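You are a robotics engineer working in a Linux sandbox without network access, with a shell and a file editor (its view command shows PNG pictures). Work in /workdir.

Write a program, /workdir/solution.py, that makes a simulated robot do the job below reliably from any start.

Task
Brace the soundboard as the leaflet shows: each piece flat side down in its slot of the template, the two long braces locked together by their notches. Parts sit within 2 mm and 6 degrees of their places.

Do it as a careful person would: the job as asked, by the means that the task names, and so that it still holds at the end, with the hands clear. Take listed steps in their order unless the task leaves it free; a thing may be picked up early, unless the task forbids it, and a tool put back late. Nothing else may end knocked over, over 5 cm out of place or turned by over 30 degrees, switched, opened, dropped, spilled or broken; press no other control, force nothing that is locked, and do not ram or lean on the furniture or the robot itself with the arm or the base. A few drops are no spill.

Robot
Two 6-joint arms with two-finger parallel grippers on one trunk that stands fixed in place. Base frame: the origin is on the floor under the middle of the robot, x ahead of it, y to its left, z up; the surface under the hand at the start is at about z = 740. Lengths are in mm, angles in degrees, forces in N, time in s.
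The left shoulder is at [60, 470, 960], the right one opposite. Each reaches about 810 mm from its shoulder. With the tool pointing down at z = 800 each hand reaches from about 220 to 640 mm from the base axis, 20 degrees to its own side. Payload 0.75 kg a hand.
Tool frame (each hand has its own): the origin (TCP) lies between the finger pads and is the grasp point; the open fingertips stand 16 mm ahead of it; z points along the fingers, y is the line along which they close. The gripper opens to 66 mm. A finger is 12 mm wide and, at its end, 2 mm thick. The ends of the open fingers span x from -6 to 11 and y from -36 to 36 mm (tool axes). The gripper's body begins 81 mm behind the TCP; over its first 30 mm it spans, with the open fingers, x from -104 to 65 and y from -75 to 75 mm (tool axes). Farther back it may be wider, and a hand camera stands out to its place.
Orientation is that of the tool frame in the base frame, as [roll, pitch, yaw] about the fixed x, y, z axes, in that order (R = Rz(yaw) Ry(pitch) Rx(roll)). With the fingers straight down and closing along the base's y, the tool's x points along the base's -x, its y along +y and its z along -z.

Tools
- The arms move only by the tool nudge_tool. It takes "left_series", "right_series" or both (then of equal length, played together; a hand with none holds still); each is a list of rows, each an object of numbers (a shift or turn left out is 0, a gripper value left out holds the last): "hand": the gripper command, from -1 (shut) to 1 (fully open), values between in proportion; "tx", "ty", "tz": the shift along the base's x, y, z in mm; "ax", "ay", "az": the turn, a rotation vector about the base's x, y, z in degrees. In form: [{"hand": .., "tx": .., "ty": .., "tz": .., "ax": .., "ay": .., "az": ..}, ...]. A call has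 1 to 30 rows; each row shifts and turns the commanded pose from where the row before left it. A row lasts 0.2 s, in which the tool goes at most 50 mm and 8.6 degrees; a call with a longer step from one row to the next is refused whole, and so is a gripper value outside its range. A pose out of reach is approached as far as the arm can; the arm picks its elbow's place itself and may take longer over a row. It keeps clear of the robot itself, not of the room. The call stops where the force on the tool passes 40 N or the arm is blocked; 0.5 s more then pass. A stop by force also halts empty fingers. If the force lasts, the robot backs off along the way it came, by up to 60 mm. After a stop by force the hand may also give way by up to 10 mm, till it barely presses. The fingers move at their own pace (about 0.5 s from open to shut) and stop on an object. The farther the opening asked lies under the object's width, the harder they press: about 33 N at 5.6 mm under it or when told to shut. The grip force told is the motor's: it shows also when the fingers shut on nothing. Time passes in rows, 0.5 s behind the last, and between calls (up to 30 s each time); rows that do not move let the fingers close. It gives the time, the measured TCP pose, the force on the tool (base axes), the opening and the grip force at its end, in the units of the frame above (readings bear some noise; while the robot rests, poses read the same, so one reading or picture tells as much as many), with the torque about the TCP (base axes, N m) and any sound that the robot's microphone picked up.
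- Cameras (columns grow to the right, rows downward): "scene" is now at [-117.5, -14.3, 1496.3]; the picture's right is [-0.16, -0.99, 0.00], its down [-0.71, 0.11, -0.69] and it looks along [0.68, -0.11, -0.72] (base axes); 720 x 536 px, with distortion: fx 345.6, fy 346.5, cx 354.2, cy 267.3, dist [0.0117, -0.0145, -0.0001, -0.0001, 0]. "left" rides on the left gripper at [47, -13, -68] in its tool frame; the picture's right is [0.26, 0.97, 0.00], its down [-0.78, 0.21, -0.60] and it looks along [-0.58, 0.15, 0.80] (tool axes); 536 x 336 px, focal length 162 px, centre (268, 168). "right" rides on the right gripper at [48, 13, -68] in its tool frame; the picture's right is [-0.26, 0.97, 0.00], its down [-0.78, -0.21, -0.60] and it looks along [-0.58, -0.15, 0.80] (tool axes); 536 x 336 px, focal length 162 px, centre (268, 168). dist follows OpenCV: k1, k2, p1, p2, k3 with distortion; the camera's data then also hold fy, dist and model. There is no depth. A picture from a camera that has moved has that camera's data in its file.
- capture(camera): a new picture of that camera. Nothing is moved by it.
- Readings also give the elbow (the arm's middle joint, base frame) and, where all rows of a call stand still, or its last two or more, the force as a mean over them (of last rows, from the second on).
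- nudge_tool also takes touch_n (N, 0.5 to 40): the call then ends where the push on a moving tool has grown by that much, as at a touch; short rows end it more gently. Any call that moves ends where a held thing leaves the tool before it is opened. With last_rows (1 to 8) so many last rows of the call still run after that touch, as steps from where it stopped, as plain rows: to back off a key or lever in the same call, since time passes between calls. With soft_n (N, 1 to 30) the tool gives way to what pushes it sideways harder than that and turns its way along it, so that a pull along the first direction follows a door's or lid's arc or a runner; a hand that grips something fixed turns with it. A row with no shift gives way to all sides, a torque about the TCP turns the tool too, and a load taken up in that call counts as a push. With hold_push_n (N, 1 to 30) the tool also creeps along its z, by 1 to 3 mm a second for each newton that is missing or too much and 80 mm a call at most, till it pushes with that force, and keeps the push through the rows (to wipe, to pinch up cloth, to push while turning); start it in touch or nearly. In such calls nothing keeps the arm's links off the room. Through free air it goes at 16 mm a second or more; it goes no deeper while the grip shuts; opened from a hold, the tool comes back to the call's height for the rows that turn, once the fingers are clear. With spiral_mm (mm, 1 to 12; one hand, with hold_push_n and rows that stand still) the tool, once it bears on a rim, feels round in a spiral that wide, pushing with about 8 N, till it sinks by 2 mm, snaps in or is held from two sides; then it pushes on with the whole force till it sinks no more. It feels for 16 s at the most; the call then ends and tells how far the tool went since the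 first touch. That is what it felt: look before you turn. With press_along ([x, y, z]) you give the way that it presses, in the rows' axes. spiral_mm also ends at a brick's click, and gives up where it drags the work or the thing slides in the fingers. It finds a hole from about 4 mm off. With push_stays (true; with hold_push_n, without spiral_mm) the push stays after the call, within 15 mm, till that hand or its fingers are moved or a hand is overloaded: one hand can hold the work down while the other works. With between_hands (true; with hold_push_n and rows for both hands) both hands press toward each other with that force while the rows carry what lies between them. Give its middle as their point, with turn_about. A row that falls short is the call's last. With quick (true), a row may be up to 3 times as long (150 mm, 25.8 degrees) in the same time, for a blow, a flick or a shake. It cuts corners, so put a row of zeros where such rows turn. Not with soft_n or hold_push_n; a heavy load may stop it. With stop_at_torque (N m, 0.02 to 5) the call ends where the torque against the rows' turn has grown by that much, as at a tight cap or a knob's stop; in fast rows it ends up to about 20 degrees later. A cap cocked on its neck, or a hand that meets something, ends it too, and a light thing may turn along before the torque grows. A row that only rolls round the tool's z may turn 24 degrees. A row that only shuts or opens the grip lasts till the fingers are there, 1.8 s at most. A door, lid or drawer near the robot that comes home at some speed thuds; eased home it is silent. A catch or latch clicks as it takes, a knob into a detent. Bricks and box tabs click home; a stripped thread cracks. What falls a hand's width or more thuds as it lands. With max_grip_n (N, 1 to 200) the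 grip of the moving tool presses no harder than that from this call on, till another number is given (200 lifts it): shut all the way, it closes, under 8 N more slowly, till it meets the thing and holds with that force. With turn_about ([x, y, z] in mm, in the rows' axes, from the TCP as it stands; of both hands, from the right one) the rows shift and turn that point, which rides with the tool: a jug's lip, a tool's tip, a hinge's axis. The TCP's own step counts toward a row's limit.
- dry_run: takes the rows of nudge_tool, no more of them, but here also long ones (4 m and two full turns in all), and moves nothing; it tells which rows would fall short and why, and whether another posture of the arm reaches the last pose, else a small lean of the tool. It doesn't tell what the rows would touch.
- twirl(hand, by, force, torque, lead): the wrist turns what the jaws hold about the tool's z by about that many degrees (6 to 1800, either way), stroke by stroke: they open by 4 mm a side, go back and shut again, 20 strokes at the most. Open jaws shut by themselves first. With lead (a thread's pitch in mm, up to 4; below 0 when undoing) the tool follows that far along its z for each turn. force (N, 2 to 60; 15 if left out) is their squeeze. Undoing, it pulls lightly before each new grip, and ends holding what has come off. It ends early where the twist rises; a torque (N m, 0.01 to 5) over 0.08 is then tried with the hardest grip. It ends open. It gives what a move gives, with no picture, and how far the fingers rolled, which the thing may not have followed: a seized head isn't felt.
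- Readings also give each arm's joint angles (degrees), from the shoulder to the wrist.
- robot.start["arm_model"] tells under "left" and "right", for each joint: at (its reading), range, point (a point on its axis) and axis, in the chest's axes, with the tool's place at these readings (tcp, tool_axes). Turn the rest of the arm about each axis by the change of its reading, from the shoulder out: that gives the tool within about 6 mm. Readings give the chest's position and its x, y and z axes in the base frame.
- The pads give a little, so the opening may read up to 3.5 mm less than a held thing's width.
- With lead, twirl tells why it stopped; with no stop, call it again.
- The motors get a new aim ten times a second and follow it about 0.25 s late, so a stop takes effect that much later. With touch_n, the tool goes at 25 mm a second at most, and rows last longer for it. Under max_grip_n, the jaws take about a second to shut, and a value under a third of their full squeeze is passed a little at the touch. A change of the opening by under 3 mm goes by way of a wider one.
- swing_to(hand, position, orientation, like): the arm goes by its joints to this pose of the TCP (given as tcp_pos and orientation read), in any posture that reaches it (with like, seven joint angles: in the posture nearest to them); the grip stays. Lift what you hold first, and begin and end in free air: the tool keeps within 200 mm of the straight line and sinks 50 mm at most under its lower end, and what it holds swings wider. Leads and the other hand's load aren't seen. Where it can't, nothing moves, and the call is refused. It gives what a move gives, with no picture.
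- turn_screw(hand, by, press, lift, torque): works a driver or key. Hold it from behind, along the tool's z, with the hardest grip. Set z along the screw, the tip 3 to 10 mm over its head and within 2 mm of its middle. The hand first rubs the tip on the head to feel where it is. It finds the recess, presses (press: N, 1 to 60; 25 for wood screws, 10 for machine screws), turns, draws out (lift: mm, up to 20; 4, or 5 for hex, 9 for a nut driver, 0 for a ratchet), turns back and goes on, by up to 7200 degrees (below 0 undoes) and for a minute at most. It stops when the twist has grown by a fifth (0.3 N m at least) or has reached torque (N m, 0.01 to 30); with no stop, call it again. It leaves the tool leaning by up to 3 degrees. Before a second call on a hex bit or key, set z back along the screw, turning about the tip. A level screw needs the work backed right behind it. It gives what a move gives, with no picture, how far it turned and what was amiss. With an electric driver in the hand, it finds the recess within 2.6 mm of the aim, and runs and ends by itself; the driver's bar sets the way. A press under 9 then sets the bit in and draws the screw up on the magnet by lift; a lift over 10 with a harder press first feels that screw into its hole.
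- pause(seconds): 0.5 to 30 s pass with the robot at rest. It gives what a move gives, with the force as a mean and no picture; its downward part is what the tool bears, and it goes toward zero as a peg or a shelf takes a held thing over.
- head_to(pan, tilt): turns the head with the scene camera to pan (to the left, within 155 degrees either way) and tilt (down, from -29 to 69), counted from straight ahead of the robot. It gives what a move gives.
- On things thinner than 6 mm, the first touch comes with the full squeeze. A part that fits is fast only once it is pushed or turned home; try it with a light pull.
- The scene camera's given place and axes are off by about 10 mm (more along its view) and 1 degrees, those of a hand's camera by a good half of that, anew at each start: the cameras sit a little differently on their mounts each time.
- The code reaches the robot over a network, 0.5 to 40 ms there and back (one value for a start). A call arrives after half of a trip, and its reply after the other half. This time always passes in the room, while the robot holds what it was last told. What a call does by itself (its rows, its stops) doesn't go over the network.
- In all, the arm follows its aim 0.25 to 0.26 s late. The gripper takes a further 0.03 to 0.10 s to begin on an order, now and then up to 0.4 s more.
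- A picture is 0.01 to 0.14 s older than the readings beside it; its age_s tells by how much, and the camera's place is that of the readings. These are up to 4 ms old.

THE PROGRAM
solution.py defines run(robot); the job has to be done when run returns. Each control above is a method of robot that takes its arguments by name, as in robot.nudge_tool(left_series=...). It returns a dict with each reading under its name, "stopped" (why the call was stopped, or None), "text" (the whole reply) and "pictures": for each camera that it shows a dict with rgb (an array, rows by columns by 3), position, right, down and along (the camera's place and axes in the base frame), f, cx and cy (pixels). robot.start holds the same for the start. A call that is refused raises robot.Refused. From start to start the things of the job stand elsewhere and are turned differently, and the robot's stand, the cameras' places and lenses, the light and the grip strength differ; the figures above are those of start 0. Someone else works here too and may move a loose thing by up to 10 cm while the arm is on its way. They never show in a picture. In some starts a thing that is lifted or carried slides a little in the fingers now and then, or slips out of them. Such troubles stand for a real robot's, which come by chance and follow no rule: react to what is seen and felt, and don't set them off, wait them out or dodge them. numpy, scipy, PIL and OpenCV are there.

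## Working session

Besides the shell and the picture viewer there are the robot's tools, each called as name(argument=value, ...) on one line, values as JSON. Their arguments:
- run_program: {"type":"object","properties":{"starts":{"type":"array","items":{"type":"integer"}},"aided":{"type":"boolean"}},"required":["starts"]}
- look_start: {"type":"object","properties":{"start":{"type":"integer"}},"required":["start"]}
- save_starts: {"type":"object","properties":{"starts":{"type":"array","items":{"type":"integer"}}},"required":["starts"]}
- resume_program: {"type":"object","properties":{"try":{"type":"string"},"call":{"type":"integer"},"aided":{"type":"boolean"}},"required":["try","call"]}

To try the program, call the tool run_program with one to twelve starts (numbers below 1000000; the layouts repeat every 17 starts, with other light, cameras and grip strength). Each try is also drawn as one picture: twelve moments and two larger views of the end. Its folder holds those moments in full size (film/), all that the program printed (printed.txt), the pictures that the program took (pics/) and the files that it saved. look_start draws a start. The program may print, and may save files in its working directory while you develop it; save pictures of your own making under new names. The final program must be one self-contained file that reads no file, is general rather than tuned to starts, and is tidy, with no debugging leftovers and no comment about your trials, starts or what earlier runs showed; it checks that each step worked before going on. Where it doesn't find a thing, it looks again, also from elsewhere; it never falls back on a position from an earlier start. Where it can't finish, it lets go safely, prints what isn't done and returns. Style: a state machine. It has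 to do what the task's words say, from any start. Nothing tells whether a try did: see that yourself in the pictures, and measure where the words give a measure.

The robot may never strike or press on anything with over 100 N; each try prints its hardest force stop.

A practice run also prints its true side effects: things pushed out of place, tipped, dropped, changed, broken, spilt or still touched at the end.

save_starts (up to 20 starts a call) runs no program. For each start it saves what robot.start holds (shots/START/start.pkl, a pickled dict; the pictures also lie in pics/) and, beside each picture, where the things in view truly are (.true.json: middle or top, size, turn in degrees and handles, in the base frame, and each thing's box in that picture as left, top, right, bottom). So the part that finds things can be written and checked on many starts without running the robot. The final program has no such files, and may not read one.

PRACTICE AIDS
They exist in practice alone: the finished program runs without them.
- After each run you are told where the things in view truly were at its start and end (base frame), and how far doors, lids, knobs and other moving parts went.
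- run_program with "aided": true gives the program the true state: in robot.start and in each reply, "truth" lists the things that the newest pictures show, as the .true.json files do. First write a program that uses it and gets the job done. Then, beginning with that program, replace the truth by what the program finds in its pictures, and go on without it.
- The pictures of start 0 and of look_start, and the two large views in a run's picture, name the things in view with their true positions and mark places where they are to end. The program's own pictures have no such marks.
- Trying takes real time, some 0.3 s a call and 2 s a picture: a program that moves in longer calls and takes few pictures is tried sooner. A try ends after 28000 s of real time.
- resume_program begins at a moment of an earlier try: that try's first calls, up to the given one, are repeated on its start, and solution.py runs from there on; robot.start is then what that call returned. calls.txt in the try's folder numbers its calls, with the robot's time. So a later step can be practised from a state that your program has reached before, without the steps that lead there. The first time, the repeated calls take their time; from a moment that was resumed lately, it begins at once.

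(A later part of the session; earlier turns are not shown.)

View /workdir/start0/pics/000_scene.png

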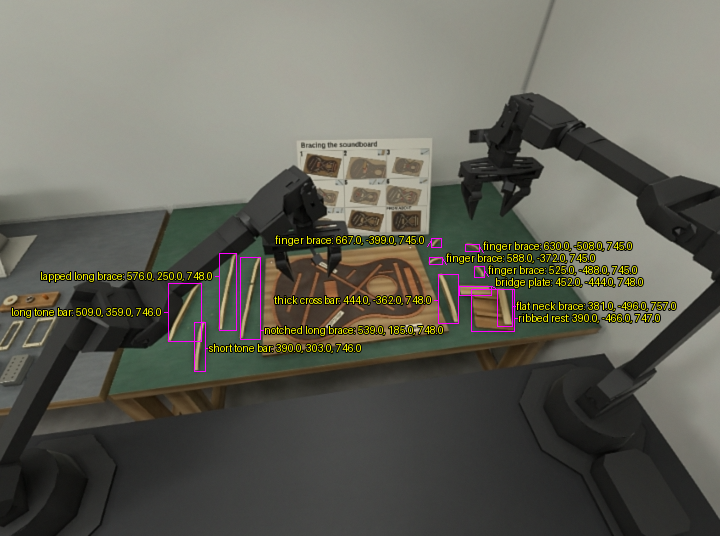

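```bash
cd /workdir && grep -n "" runs/018_start49/log.txt | sed -E 's/  +/ /g' | awk -F: '$1>0' | grep -n "call 423" ; L=$(grep -n "call 423" runs/018_start49/log.txt | head -1 | cut -d: -f1); tail -n +$L runs/018_start49/log.txt | sed -E 's/  +/ /g; s/ sd \[[^]]*\]//' | cut -c1-175
```

```text
134:134:TAKE finger brace [ 633.2 -436.1 740.1] yaw 107 tilt 0 right along 0 heading 180 pitch 10 open 20 askew [0. 0. 0.] -> far lower finger brace lean -29.0 call 423 t 1028.7 cpu 115 wall 1262
TAKE finger brace [ 633.2 -436.1 740.1] yaw 107 tilt 0 right along 0 heading 180 pitch 10 open 20 askew [0. 0. 0.] -> far lower finger brace lean -29.0 call 423 t 1028.7 cpu 1
 fit069 finger brace [-0.14 0.08 0.17 0.1 0.03 0.02] hits [58, 58] [58, 58] share 1.00 strain 1 [0, 0]
 grasp [ 0.8 -0.9 3.7 0.39 0.04 0.03] F [-10.4 -2.5 1.9] open 20.3 call 432
 fit070 finger brace [-0.06 -0.04 0.17 0.16 -0.3 0.08] hits [14] [15] share 0.93 strain 0 [0]
 fit071 finger brace [-0.22 -0.05 -0.34 0.17 0.53 0.05] hits [14, 9] [15, 9] share 0.96 strain 1 [0, 1]
 hover [ 3.07 -1.79 8.4 -28.88 -3.87 0.93] F [-7.2 -6. 2. ] open 5.7 call 441
 landed [ 2.64 -1.72 2.89 -29.16 -3.68 1.11] F [1.1 1.6 8.9] open 5.7 call 442
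 slid 9.0 [ 2.64 -1.02 3.29 -29.15 -3.7 1.21] F [14.9 12.1 5.8] open 5.6 call 449
 slid 7.5 [ -0.86 -0.98 3.55 -29.02 -3.42 1.37] F [-1. 9.5 9.4] open 5.7 call 455
 flat [ -2.05 0.2 3.75 -29.13 0.35 -0.08] F [-2.3 -2.2 14.1] open 5.7 call 456
 fit072 finger brace [-0.1 -0.06 0.13 -0.06 0.3 -0.07] hits [15] [15] share 1.00 strain 0 [0]
 fit073 finger brace [-0.39 -0.1 0.31 -0.05 -0.2 -0.09] hits [15, 7] [15, 9] share 0.92 strain 1 [0, 1]
 seen [ -2.65 0.18 4.35 -29.19 0.17 -0.09] F [-2.3 -2.2 14.1] open 5.7 call 458
Setback: the finger brace didn't go in
 fit074 finger brace [0.33 0. 0.05 0.09 0. 0.07] hits [15] [15] share 1.00 strain 0 [0]
 fit075 finger brace [ 1.48 0.12 -0.75 0.11 2. 0.12] hits [15, 11] [15, 12] share 0.96 strain 6 [0, 1]
 hover [ -2.2 -1.5 8.57 -28.8 3.88 -0.83] F [ 9.8 7.5 -3.5] open 5.7 call 469
 landed [ -3.51 -2.1 3.81 -29.27 4.04 -0.92] F [-5.9 -4. 7.1] open 5.7 call 470
 slid 11.0 [ -3.56 -1.4 4.13 -28.69 3.9 -0.94] F [13.6 12.6 7.3] open 5.6 call 478
 slid 7.5 [ -0.06 -1.39 3.33 -28.4 3.84 -1.4 ] F [ 6.8 -3.4 8.1] open 5.7 call 484
 flat [ 0.56 -2.93 2.4 -29.21 -0.08 0.12] F [ 1.4 2.7 10.9] open 5.7 call 485
 fit076 finger brace [ 0.48 0.02 -0.03 -0.09 0.37 -0.06] hits [15] [15] share 1.00 strain 0 [0]
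 fit077 finger brace [ 0.12 -0.02 0.22 -0.08 -0.22 -0.08] hits [15, 4] [15, 6] share 0.90 strain 0 [0, 1]
 seen [ -0.9 -2.47 3.37 -29.27 -0.14 0.06] F [ 1.4 2.7 10.9] open 5.7 call 487
Setback: the finger brace didn't go in
 fit078 finger brace [ 0.13 0. -0. 0.09 0.08 0.08] hits [14] [15] share 0.93 strain 0 [0]
 fit079 finger brace [ 0.6 0.08 -0.48 0.1 1.09 0.11] hits [14, 8] [15, 9] share 0.92 strain 1 [0, 1]
 hover [ 2.17 -1.61 8.49 -29.02 -3.63 1.03] F [ 9.3 7.4 -3.5] open 5.7 call 500
 landed [ 1.81 -2.72 5.68 -29.32 -3.61 1.05] F [-3.9 -2.2 7.9] open 5.7 call 501
 slid 11.0 [ 1.76 -2.39 5.62 -28.81 -3.66 1.12] F [1.5 4.1 7.3] open 5.6 call 509
 slid 7.5 [ 0.53 -3.11 5.77 -29.3 -3.56 1.37] F [ 0.9 12.2 8.2] open 5.7 call 515
 flat [ -0.07 -3.06 4.11 -29.41 0.28 0.12] F [5.1 3. 9.4] open 5.7 call 516
 fit080 finger brace [-0.55 0.15 -0.07 -0.14 0.35 0.03] hits [15] [15] share 1.00 strain 1 [0]
 fit081 finger brace [-0.46 0.16 0.02 -0.14 0.07 0.03] hits [15, 3] [15, 8] share 0.78 strain 1 [0, 1]
 seen [ -1.28 -2.79 4.29 -29.54 0.43 0.14] F [5.1 3. 9.4] open 5.7 call 518
Setback: the finger brace didn't go in
 fit082 finger brace [ 0.01 0.01 -0.22 0.03 0.41 0.04] hits [15] [15] share 1.00 strain 0 [0]
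 fit083 finger brace [ 0.29 0.02 -1.34 0.17 1.94 0.11] hits [16, 10] [16, 11] share 0.96 strain 3 [0, 1]
 hover [ -2.74 -2.01 8.97 -28.97 3.86 -0.91] F [-4.2 -4.1 -1.7] open 5.7 call 529
 landed [ -2.62 -2.74 4.69 -29.36 3.96 -0.75] F [3.9 1.8 9.1] open 5.7 call 530
 slid 11.0 [ -2.52 -1.46 4.38 -28.65 4.06 -0.58] F [13.4 12.1 7.5] open 5.6 call 538
 slid 9.0 [ -0.27 -1.63 4.31 -28.51 3.41 -1.47] F [ 6.4 -6.4 6.8] open 5.7 call 545
 flat [ 0.29 -2.31 3.6 -29.27 -0.16 0.31] F [ 2.4 2.2 10.9] open 5.7 call 546
 fit084 finger brace [ 0.62 0.01 -0.16 -0.12 0.6 -0.07] hits [16] [16] share 1.00 strain 0 [0]
 fit085 finger brace [ 0.14 -0.05 -0.8 -0.07 1.46 -0.09] hits [17, 4] [17, 4] share 1.00 strain 1 [0, 1]
 seen [ -0.37 -2.43 3.23 -29.32 1.33 -0.15] F [ 2.4 2.2 10.9] open 5.7 call 548
Setback: the finger brace didn't go in
 down [-0.94 0.92 0.66 0.23 0.22 -0.16] F [ 0.2 -0.3 5.6] open 5.7 call 556
 fit086 finger brace [-1.94 1.08 -0.25 -0.23 -0.05 -0.47] hits [58] [58] share 1.00 strain 1 [1]
TAKE finger brace [372.3 -74. 739.7] yaw -90 tilt 0 right along 0 heading 180 pitch 0 open 20 askew [0. 0. 0.] -> far lower finger brace lean 29.0 call 564 t 1276.5 cpu 125 wa
 fit087 finger brace [ 0.18 -0.6 -0. -0.12 0.01 0.04] hits [58, 58] [58, 58] share 1.00 strain 5 [1, 1]
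 grasp [ 0.8 0.27 0.83 -0.07 0.24 -0.04] F [-2.1 -2.2 -0.9] open 19.9 call 571
 fit088 finger brace [ 0.03 -0.01 0.79 0.14 -1.08 0.06] hits [18] [19] share 0.95 strain 1 [1]
 fit089 finger brace [-0.06 -0.09 0.84 0.17 -0.66 0.28] hits [18, 10] [19, 12] share 0.90 strain 2 [1, 1]
 hover [ 2.75 1.48 8.11 28.97 -3.8 -0.88] F [ 9.3 6.3 -3.8] open 5.8 call 580
 landed [ 2.83 3.12 4.88 29.16 -3.87 -1.17] F [-9.3 -6.6 6. ] open 5.8 call 581
 slid 7.5 [ 2.75 0.4 4.18 28.57 -3.86 -0.76] F [3.4 3.2 8.5] open 5.8 call 587
 slid 6.0 [-0.74 0.14 4.03 28.18 -3.53 -1.35] F [-0.1 -7.9 8.2] open 5.8 call 592
 flat [-1.23 1.79 3.38 28.87 -0.02 0.44] F [-6.2 -2.4 11.3] open 5.8 call 593
 fit090 finger brace [ 0.17 -0.43 -0.48 0.28 0.56 -0.13] hits [19] [19] share 1.00 strain 2 [1]
 fit091 finger brace [ 0.19 -0.39 -0.93 0.29 -0.24 -0.16] hits [19, 3] [19, 6] share 0.88 strain 2 [1, 1]
 seen [-0.87 1.69 2.18 29.14 -0.16 0.32] F [-6.2 -2.4 11.3] open 5.8 call 595
 fit092 finger brace [ -1.41 -0.47 0.95 -24.01 -2.09 0.05] hits [48, 30] [50, 58] share 0.72 strain 29 [1, 1]
 CHECK finger brace side 1.4 [-1.25 0.3 1.6 3.15] blur 0.83 share 0.72 2 [ -1.41 -0.47 0.95 -24.01 -2.09 0.05]
 fit093 finger brace [ -0.48 -0.17 1.29 -15.4 -1.53 0.05] hits [36, 16, 27] [51, 58, 44] share 0.52 strain 12 [1, 1, 1]
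 CHECK finger brace side 0.5 [-0.22 0.94 1.64 2.8 ] blur 0.71 share 0.52 3 [ -0.48 -0.17 1.29 -15.4 -1.53 0.05]
 fit094 finger brace [ -0.67 -0.53 1.18 -23.34 -0.72 -0.54] hits [39, 34, 29, 31] [52, 58, 39, 44] share 0.69 strain 28 [1, 1, 1, 1]
 CHECK finger brace side 1.0 [-0.52 0.1 2.25 2.87] blur 0.52 share 0.69 4 [ -0.67 -0.53 1.18 -23.34 -0.72 -0.54]
Setback: the finger brace isn't seated
PRESS finger brace right [ 2.73 0. 11. ] [ -0.67 -0.53 1.18 -23.34 -0.72 -0.54] call 608
 fit095 finger brace [ -0.08 -1.22 0.35 -10.18 0.33 0.46] hits [51, 35, 19, 10, 29] [52, 58, 19, 10, 39] share 0.81 strain 9 [1, 1, 1, 1, 1]
Setback: the right arm can't reach there
 fit096 finger brace [ 0.37 0.09 0.05 0.1 -0. 1.81] hits [18] [21] share 0.86 strain 1 [1]
PRESS finger brace right [-2.35 0. 11. ] [ -0.4 -1.41 1.97 -33.43 0.27 1.54] call 618
 fit097 finger brace [-0.1 -0.76 0.15 -0.15 0.02 -1.47] hits [18, 36] [19, 39] share 0.93 strain 1 [1, 1]
 touch [ 0.39 -0.19 1.73 -0.14 -0.2 0.27] F [-5.6 -3.9 7.8] open 0.1 call 625
 slid 3.5 [ 5.05 -1.45 0.82 -0.04 1.4 -0.16] F [-0.4 2. 8.6] open 0.1 call 628
 drawn [ 5.59 -1.72 0.83 0.05 1.41 -0.16] F [ 0. -0.2 12. ] open 0.1 call 629
 fit098 finger brace [-0.14 -1.85 1.68 0.56 -0.69 -0.7 ] hits [0, 20] [0, 58] share 0.34 strain 2 [0, 1]
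 CHECK finger brace side 2.1 [1.39 1.46 1.91 1.98] blur 1.47 share 0.34 2 [-0.14 -1.85 1.68 0.56 -0.69 -0.7 ]
 fit099 finger brace [ 0.01 -2.19 1.89 -14.16 0.32 0.1 ] hits [0, 28, 37] [0, 58, 58] share 0.56 strain 12 [0, 1, 1]
 CHECK finger brace side 2.3 [0.9 1.16 2.62 2.87] blur 1.21 share 0.56 3 [ 0.01 -2.19 1.89 -14.16 0.32 0.1 ]
 fit100 finger brace [ -0.22 -2.32 2.32 -10.99 0.04 -1.01] hits [0, 30, 34, 24] [0, 58, 58, 39] share 0.57 strain 10 [0, 1, 1, 1]
 CHECK finger brace side 2.8 [1.63 1.68 2.97 3.02] blur 0.91 share 0.57 4 [ -0.22 -2.32 2.32 -10.99 0.04 -1.01]
Setback: the finger brace isn't seated
PRESS finger brace right [ 0.2 0. 11. ] [ -0.22 -2.32 2.32 -10.99 0.04 -1.01] call 638
 fit101 finger brace [ 0.07 -0.81 0.24 -4.93 0.25 0.25] hits [0, 30, 36, 21, 29] [0, 58, 58, 39, 58] share 0.54 strain 3 [0, 1, 1, 1, 1]
Setback: the finger brace isn't where it should be
 fit102 finger brace [ 0.39 -2.16 -0.97 -1.58 0.91 -0.31] hits [31, 44, 39] [58, 58, 44] share 0.71 strain 10 [1, 1, 1]
 fit103 finger brace [ -6.16 0.12 -0.72 -13.42 3.7 -29.56] hits [22, 25, 39] [58, 58, 58] share 0.49 strain 45 [1, 1, 1]
 fit104 finger brace [ 1.98 -3.6 -3.29 -4.79 -7.23 4.2 ] hits [10, 24, 18] [58, 58, 44] share 0.33 strain 5 [1, 1, 1]
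 fit105 finger brace [-18.15 -2.95 -0.48 -13.56 0.17 14.03] hits [22, 26, 39] [58, 58, 58] share 0.50 strain 38 [1, 1, 1]
 fit106 finger brace [-1.22 -1.17 -0.05 0.4 -0.03 -1.68] hits [27] [58] share 0.47 strain 1 [1]
Setback: the finger brace isn't where it should be
 fit107 finger brace [ 0.44 -1.91 -0.98 0.4 0.23 0.65] hits [32, 40, 38] [58, 58, 44] share 0.69 strain 11 [1, 1, 1]
 fit108 finger brace [ -0.95 -0.43 0.1 -7.04 4.66 -10.76] hits [16, 17, 28] [58, 58, 58] share 0.35 strain 7 [1, 1, 1]
 fit109 finger brace [ 8.33 1.98 -0.46 -10.4 -1.21 23.13] hits [22, 25, 41] [58, 58, 58] share 0.51 strain 33 [1, 1, 1]
 fit110 finger brace [-15.08 -7.76 1.59 -47.27 -1.37 1.12] hits [33, 33, 36] [58, 58, 58] share 0.59 strain 56 [1, 1, 1]
 fit111 finger brace [-3.2 -1.27 -0.15 -8.6 0.72 4.01] hits [15, 5, 0] [39, 21, 6] share 0.30 strain 3 [1, 1, 1]
 fit112 finger brace [ 0.37 -3.29 1.46 -30.66 -0.9 2.71] hits [24, 19, 13] [58, 58, 58] share 0.32 strain 16 [1, 1, 1]
 fit113 finger brace [ 8.46 -2.07 2.63 -31. -4.15 1.59] hits [24, 18, 15] [58, 58, 42] share 0.36 strain 21 [1, 1, 1]
 fit114 finger brace [ -1.82 -3.01 1.81 -31.73 -1.46 0.49] hits [24, 19, 15] [58, 58, 58] share 0.33 strain 17 [1, 1, 1]
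 fit115 finger brace [-3.04 -3.23 0.53 -1.48 3.95 2.29] hits [5, 0, 14] [40, 21, 29] share 0.21 strain 4 [1, 1, 0]
 fit116 finger brace [-0.03 0.17 -0.77 -0.92 2.3 3.18] hits [5, 0, 2] [37, 21, 37] share 0.07 strain 1 [1, 1, 0]
 fit117 finger brace [ 2.51 3.04 -1.71 -1.61 0.1 -1.09] hits [3, 0, 2] [32, 0, 20] share 0.10 strain 2 [1, 1, 0]
 fit118 finger brace [-0. 0.08 0.2 -1.64 -0.15 -0.27] hits [0, 3, 0] [39, 34, 25] share 0.03 strain 0 [1, 1, 0]
 fit119 finger brace [-1.04 2.34 1.95 1.85 0.45 5.41] hits [10, 2, 0] [23, 8, 0] share 0.39 strain 3 [0, 1, 1]
 fit120 finger brace [ 6.02 -0.75 3.09 -28.34 0.99 -0.9 ] hits [23, 24, 11] [44, 31, 22] share 0.60 strain 29 [0, 1, 1]
 fit121 finger brace [ 0.04 -0.15 0.07 -4.78 -2.11 -3.41] hits [5, 0, 0] [12, 0, 0] share 0.42 strain 1 [0, 1, 1]
 fit122 finger brace [ 0.81 -1.47 2.64 -29.53 0.16 0.08] hits [26, 27, 17] [54, 38, 30] share 0.57 strain 31 [0, 1, 1]
 fit123 finger brace [-1.53 1.42 -0.42 -1.8 -0.04 -0.08] hits [1, 0, 2] [43, 41, 41] share 0.02 strain 0 [1, 1, 1]
 fit124 finger brace [ 0.2 -3.79 -0.25 2.81 -0.01 1.06] hits [0, 2, 0] [30, 38, 43] share 0.02 strain 1 [1, 1, 1]
 fit125 finger brace [ 0.81 -1.1 -2.58 -3.56 -0.74 -1.81] hits [1, 11, 2] [43, 41, 41] share 0.11 strain 1 [1, 1, 1]
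 fit126 finger brace [-1.91 0.53 2.26 -2.25 0.08 2.2 ] hits [0, 2, 2] [43, 40, 43] share 0.03 strain 1 [1, 1, 1]
 fit127 finger brace [0. 0. 0. 0. 0. 0.] hits [0, 0, 0] [0, 0, 0] share 0.00 strain 0 [1, 1, 1]
 fit128 finger brace [ 2.76 -2.95 2.75 0.93 3.5 1.94] hits [4, 1, 0] [7, 11, 0] share 0.28 strain 2 [1, 1, 1]
 fit129 finger brace [-0.97 -0.18 -9.94 1.75 0.47 -7.53] hits [24, 20, 13] [58, 49, 39] share 0.39 strain 10 [1, 1, 1]
 fit130 finger brace [ 1.94 -0.29 -10.24 2.45 -1.61 -6.58] hits [24, 20, 14] [58, 58, 39] share 0.37 strain 10 [1, 1, 1]
 fit131 finger brace [ 1.1 2.98 0.72 24.84 0.37 0.01] hits [24, 0, 11] [58, 58, 39] share 0.23 strain 10 [1, 1, 0]
 fit132 finger brace [ -2.17 4.02 -5.7 -12.78 -0.14 2.85] hits [2, 24, 10] [28, 58, 58] share 0.25 strain 7 [1, 1, 0]
 fit133 finger brace [-4.69 -5.07 0.08 -3.28 -6.3 -3.98] hits [0, 7, 20] [0, 44, 20] share 0.42 strain 7 [1, 1, 0]
 fit134 finger brace [ 0.06 -2.22 2.77 -6.25 -13.64 -9.52] hits [0, 6, 22] [3, 40, 30] share 0.38 strain 14 [1, 1, 0]
 fit135 finger brace [-2.88 -1.08 5.04 -0.12 -4.06 -2.43] hits [1, 0, 9] [27, 0, 43] share 0.14 strain 3 [1, 0, 1]
 fit136 finger brace [ 0. 0. 0. -0. 0. 0.] hits [0, 0, 0] [0, 0, 44] share 0.00 strain 0 [1, 0, 1]
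 fit137 finger brace [0. 0. 0. 0. 0. 0.] hits [0, 0, 0] [2, 0, 47] share 0.00 strain 0 [1, 0, 1]
 fit138 finger brace [ 0. 0. 0. -0. -0. 0.] hits [0, 0, 0] [2, 0, 45] share 0.00 strain 0 [1, 0, 1]
 fit139 finger brace [-0.05 0.12 -0.5 0.25 0.46 0.25] hits [1, 1, 1] [43, 23, 13] share 0.04 strain 0 [1, 0, 0]
 fit140 finger brace [ 1.27 -4.21 10.07 6.67 -0.71 5.81] hits [6, 8, 3] [37, 15, 58] share 0.15 strain 10 [1, 0, 0]
 fit141 finger brace [ 4.27 0.32 -6.21 9.88 -0.7 13.14] hits [15, 14, 24] [49, 39, 58] share 0.36 strain 13 [1, 0, 0]
 fit142 finger brace [-15.11 0.7 -0.5 19.06 -10.65 21.42] hits [22, 29, 0] [34, 34, 5] share 0.70 strain 50 [0, 1, 1]
 fit143 finger brace [ 0.04 0.92 -1.87 1.15 0.24 1.58] hits [5, 1, 0] [39, 43, 32] share 0.05 strain 0 [0, 1, 1]
 fit144 finger brace [ 0.01 -1.18 5.44 -25.32 1.89 0.01] hits [5, 7, 29] [22, 58, 58] share 0.30 strain 13 [0, 1, 1]
 fit145 finger brace [-0.7 -1.84 1.36 19.41 -2.51 -6.85] hits [7, 0, 12] [12, 0, 39] share 0.37 strain 8 [1, 1, 1]
 fit146 finger brace [ 1.71 -9.91 1.08 1.72 0.4 7.25] hits [2, 0, 7] [8, 0, 46] share 0.17 strain 9 [1, 1, 1]
 fit147 finger brace [ 2.08 -0.62 11.79 10.63 1.47 1.76] hits [20, 39, 24] [39, 58, 48] share 0.57 strain 34 [0, 0, 1]
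 fit148 finger brace [ 7.86 2.56 13.78 -9.75 13.21 1.2 ] hits [42, 24, 32] [58, 58, 58] share 0.56 strain 49 [0, 0, 1]
 fit149 finger brace [-4.96 1.79 13.57 -9.21 9.12 0.88] hits [40, 29, 42] [58, 58, 58] share 0.64 strain 40 [0, 0, 1]
 fit150 finger brace [-0.26 0. 1.85 -0.3 -1.14 2.36] hits [5, 5, 5] [39, 58, 58] share 0.10 strain 1 [0, 0, 1]
Setback: the finger brace isn't to be found
 fit151 finger brace [ 0.27 -1.94 -0.99 0.1 0.28 -0.08] hits [32, 40, 39] [58, 58, 44] share 0.69 strain 12 [1, 1, 1]
 fit152 finger brace [ -0.91 0.07 0.14 -5.92 4.52 -10.24] hits [14, 17, 25] [58, 58, 58] share 0.32 strain 6 [1, 1, 1]
 fit153 finger brace [15.1 2.65 -2.28 -6.75 11.1 20.4 ] hits [8, 35, 31] [39, 58, 39] share 0.54 strain 43 [1, 1, 1]
 fit154 finger brace [-18.09 -3.04 -0.6 -12.69 -0.6 13.82] hits [23, 24, 40] [58, 58, 58] share 0.50 strain 36 [1, 1, 1]
 fit155 finger brace [-2.32 -0.45 0.26 -7.8 -0.32 0.86] hits [15, 3, 0] [39, 17, 2] share 0.31 strain 1 [1, 1, 1]
 fit156 finger brace [ 0.44 0.2 1.08 -10.51 -0.5 -0.84] hits [15, 10, 3] [39, 31, 17] share 0.32 strain 2 [1, 1, 1]
 fit157 finger brace [ 5.83 -2.16 2.51 -26.93 -3.61 -1.86] hits [24, 17, 9] [58, 44, 28] share 0.38 strain 15 [1, 1, 1]
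 fit158 finger brace [ 11.13 -2.05 2.75 -31.4 -1.98 0.93] hits [24, 19, 16] [58, 58, 45] share 0.37 strain 25 [1, 1, 1]
 fit159 finger brace [ 0.9 -0.12 0.28 -0.19 -3.73 -2.53] hits [17, 11, 0] [23, 24, 0] share 0.60 strain 1 [1, 1, 0]
 fit160 finger brace [-5.36 -0.79 0.44 -1.93 -1.64 0.7 ] hits [0, 0, 13] [23, 24, 34] share 0.16 strain 2 [1, 1, 0]
 fit161 finger brace [-0.4 -0.01 -1.31 0.94 0.74 0.94] hits [2, 2, 0] [21, 46, 39] share 0.04 strain 0 [1, 1, 0]
 fit162 finger brace [-2.02 2.27 5.19 -6.1 -3.22 -1.09] hits [4, 4, 4] [12, 39, 56] share 0.11 strain 3 [1, 1, 0]
 fit163 finger brace [ 0.32 1.42 2.72 -0.99 -0.25 3.36] hits [15, 3, 1] [29, 14, 2] share 0.42 strain 3 [0, 1, 1]
 fit164 finger brace [ 1.61 -0.61 -1.75 -5.83 -2.05 -4.79] hits [9, 0, 0] [20, 0, 0] share 0.45 strain 2 [0, 1, 1]
 fit165 finger brace [ -0.21 -1.81 3.69 -33.59 0.76 2.89] hits [31, 28, 13] [54, 35, 25] share 0.63 strain 44 [0, 1, 1]
 fit166 finger brace [0. 0. 0. 0. 0. 0.] hits [0, 0, 0] [0, 0, 0] share 0.00 strain 0 [0, 1, 1]
 fit167 finger brace [-1. 0.02 -0.85 9.17 -3.99 -3.74] hits [0, 0, 15] [43, 44, 20] share 0.14 strain 3 [1, 1, 1]
 fit168 finger brace [-1.34 -0. 1.11 0.17 -0.81 0.08] hits [1, 1, 0] [28, 45, 44] share 0.02 strain 0 [1, 1, 1]
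 fit169 finger brace [ 0.21 0.14 -0.78 -3.1 -2.22 2.5 ] hits [10, 1, 1] [40, 40, 40] share 0.10 strain 1 [1, 1, 1]
 fit170 finger brace [-0.34 -0.15 0.08 1.44 0.14 0.52] hits [2, 2, 2] [48, 48, 48] share 0.04 strain 0 [1, 1, 1]
 fit171 finger brace [0. 0. 0. 0. 0. 0.] hits [0, 0, 0] [0, 0, 0] share 0.00 strain 0 [1, 1, 1]
 fit172 finger brace [-1.33 -0.22 -9.83 1.28 2.03 -8.41] hits [24, 19, 15] [58, 48, 39] share 0.40 strain 10 [1, 1, 1]
 fit173 finger brace [ 1.25 -0.69 -10.13 0.67 -2.09 -6.56] hits [24, 22, 13] [58, 58, 39] share 0.38 strain 9 [1, 1, 1]
 fit174 finger brace [ 1.78 -2.6 1.51 -0.87 3.48 3.19] hits [5, 1, 0] [5, 9, 0] share 0.43 strain 2 [1, 1, 1]
 fit175 finger brace [ 0.14 2.84 0.58 24.54 0.34 0.17] hits [24, 0, 11] [58, 58, 39] share 0.23 strain 10 [1, 1, 0]
 fit176 finger brace [ -1.33 3.53 -7.27 -12.77 -0.25 2.99] hits [2, 24, 14] [32, 58, 58] share 0.27 strain 7 [1, 1, 0]
 fit177 finger brace [ -6.51 -2.57 -1.03 -10.21 -14.91 -16.12] hits [0, 11, 20] [0, 27, 27] share 0.57 strain 27 [1, 1, 0]
 fit178 finger brace [-3.66 -2.09 3.07 5.25 -6.76 5.71] hits [1, 9, 16] [44, 14, 16] share 0.35 strain 6 [1, 1, 0]
 fit179 finger brace [-0.06 0.85 3.44 4.42 0.59 4.76] hits [3, 1, 8] [26, 10, 43] share 0.15 strain 2 [1, 0, 1]
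 fit180 finger brace [ 0. 0. 0. -0. -0. -0.] hits [0, 0, 0] [0, 0, 46] share 0.00 strain 0 [1, 0, 1]
 fit181 finger brace [ 0. 0. 0. -0. -0. 0.] hits [0, 0, 0] [9, 0, 46] share 0.00 strain 0 [1, 0, 1]
 fit182 finger brace [ 0. 0. 0. -0. 0. -0.] hits [0, 0, 0] [6, 0, 46] share 0.00 strain 0 [1, 0, 1]
 fit183 finger brace [-15.35 0.44 -0.76 19.56 -12.52 20.95] hits [19, 27, 0] [33, 33, 4] share 0.66 strain 52 [0, 1, 1]
 fit184 finger brace [-2.04 1.03 -1.07 6.81 0.3 2.64] hits [17, 24, 6] [39, 58, 16] share 0.42 strain 3 [0, 1, 1]
 fit185 finger brace [ 2.35 7.07 -5.01 -3.58 -0.3 -2.26] hits [6, 3, 0] [39, 46, 36] share 0.07 strain 6 [0, 1, 1]
 fit186 finger brace [ 0.14 -0.89 5.74 -24.42 1.66 -1.35] hits [5, 9, 29] [28, 58, 58] share 0.30 strain 13 [0, 1, 1]
 fit187 finger brace [-1.43 -2.41 -2.82 21.03 -4.5 -1.69] hits [0, 0, 12] [0, 0, 39] share 0.31 strain 11 [1, 1, 1]
 fit188 finger brace [ 1.62 -0.75 11.78 11.12 1.4 1.81] hits [22, 41, 24] [39, 58, 46] share 0.61 strain 34 [0, 0, 1]
 fit189 finger brace [ 1.13 -0.82 0.59 -11.64 0.44 2.71] hits [22, 24, 24] [39, 58, 58] share 0.45 strain 3 [0, 0, 1]
 fit190 finger brace [ -4.59 1.74 13.21 -10.5 7.86 0.63] hits [43, 29, 41] [58, 58, 58] share 0.65 strain 39 [0, 0, 1]
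 fit191 finger brace [-0.41 0. 1.76 0.39 -1.1 2.64] hits [5, 5, 5] [39, 58, 58] share 0.10 strain 1 [0, 0, 1]
Setback: the finger brace isn't to be found
Not done: far lower finger brace, near lower finger brace, far upper finger brace, near upper finger brace, flat neck brace, thick cross bar
cpu 238 wall 2914
```

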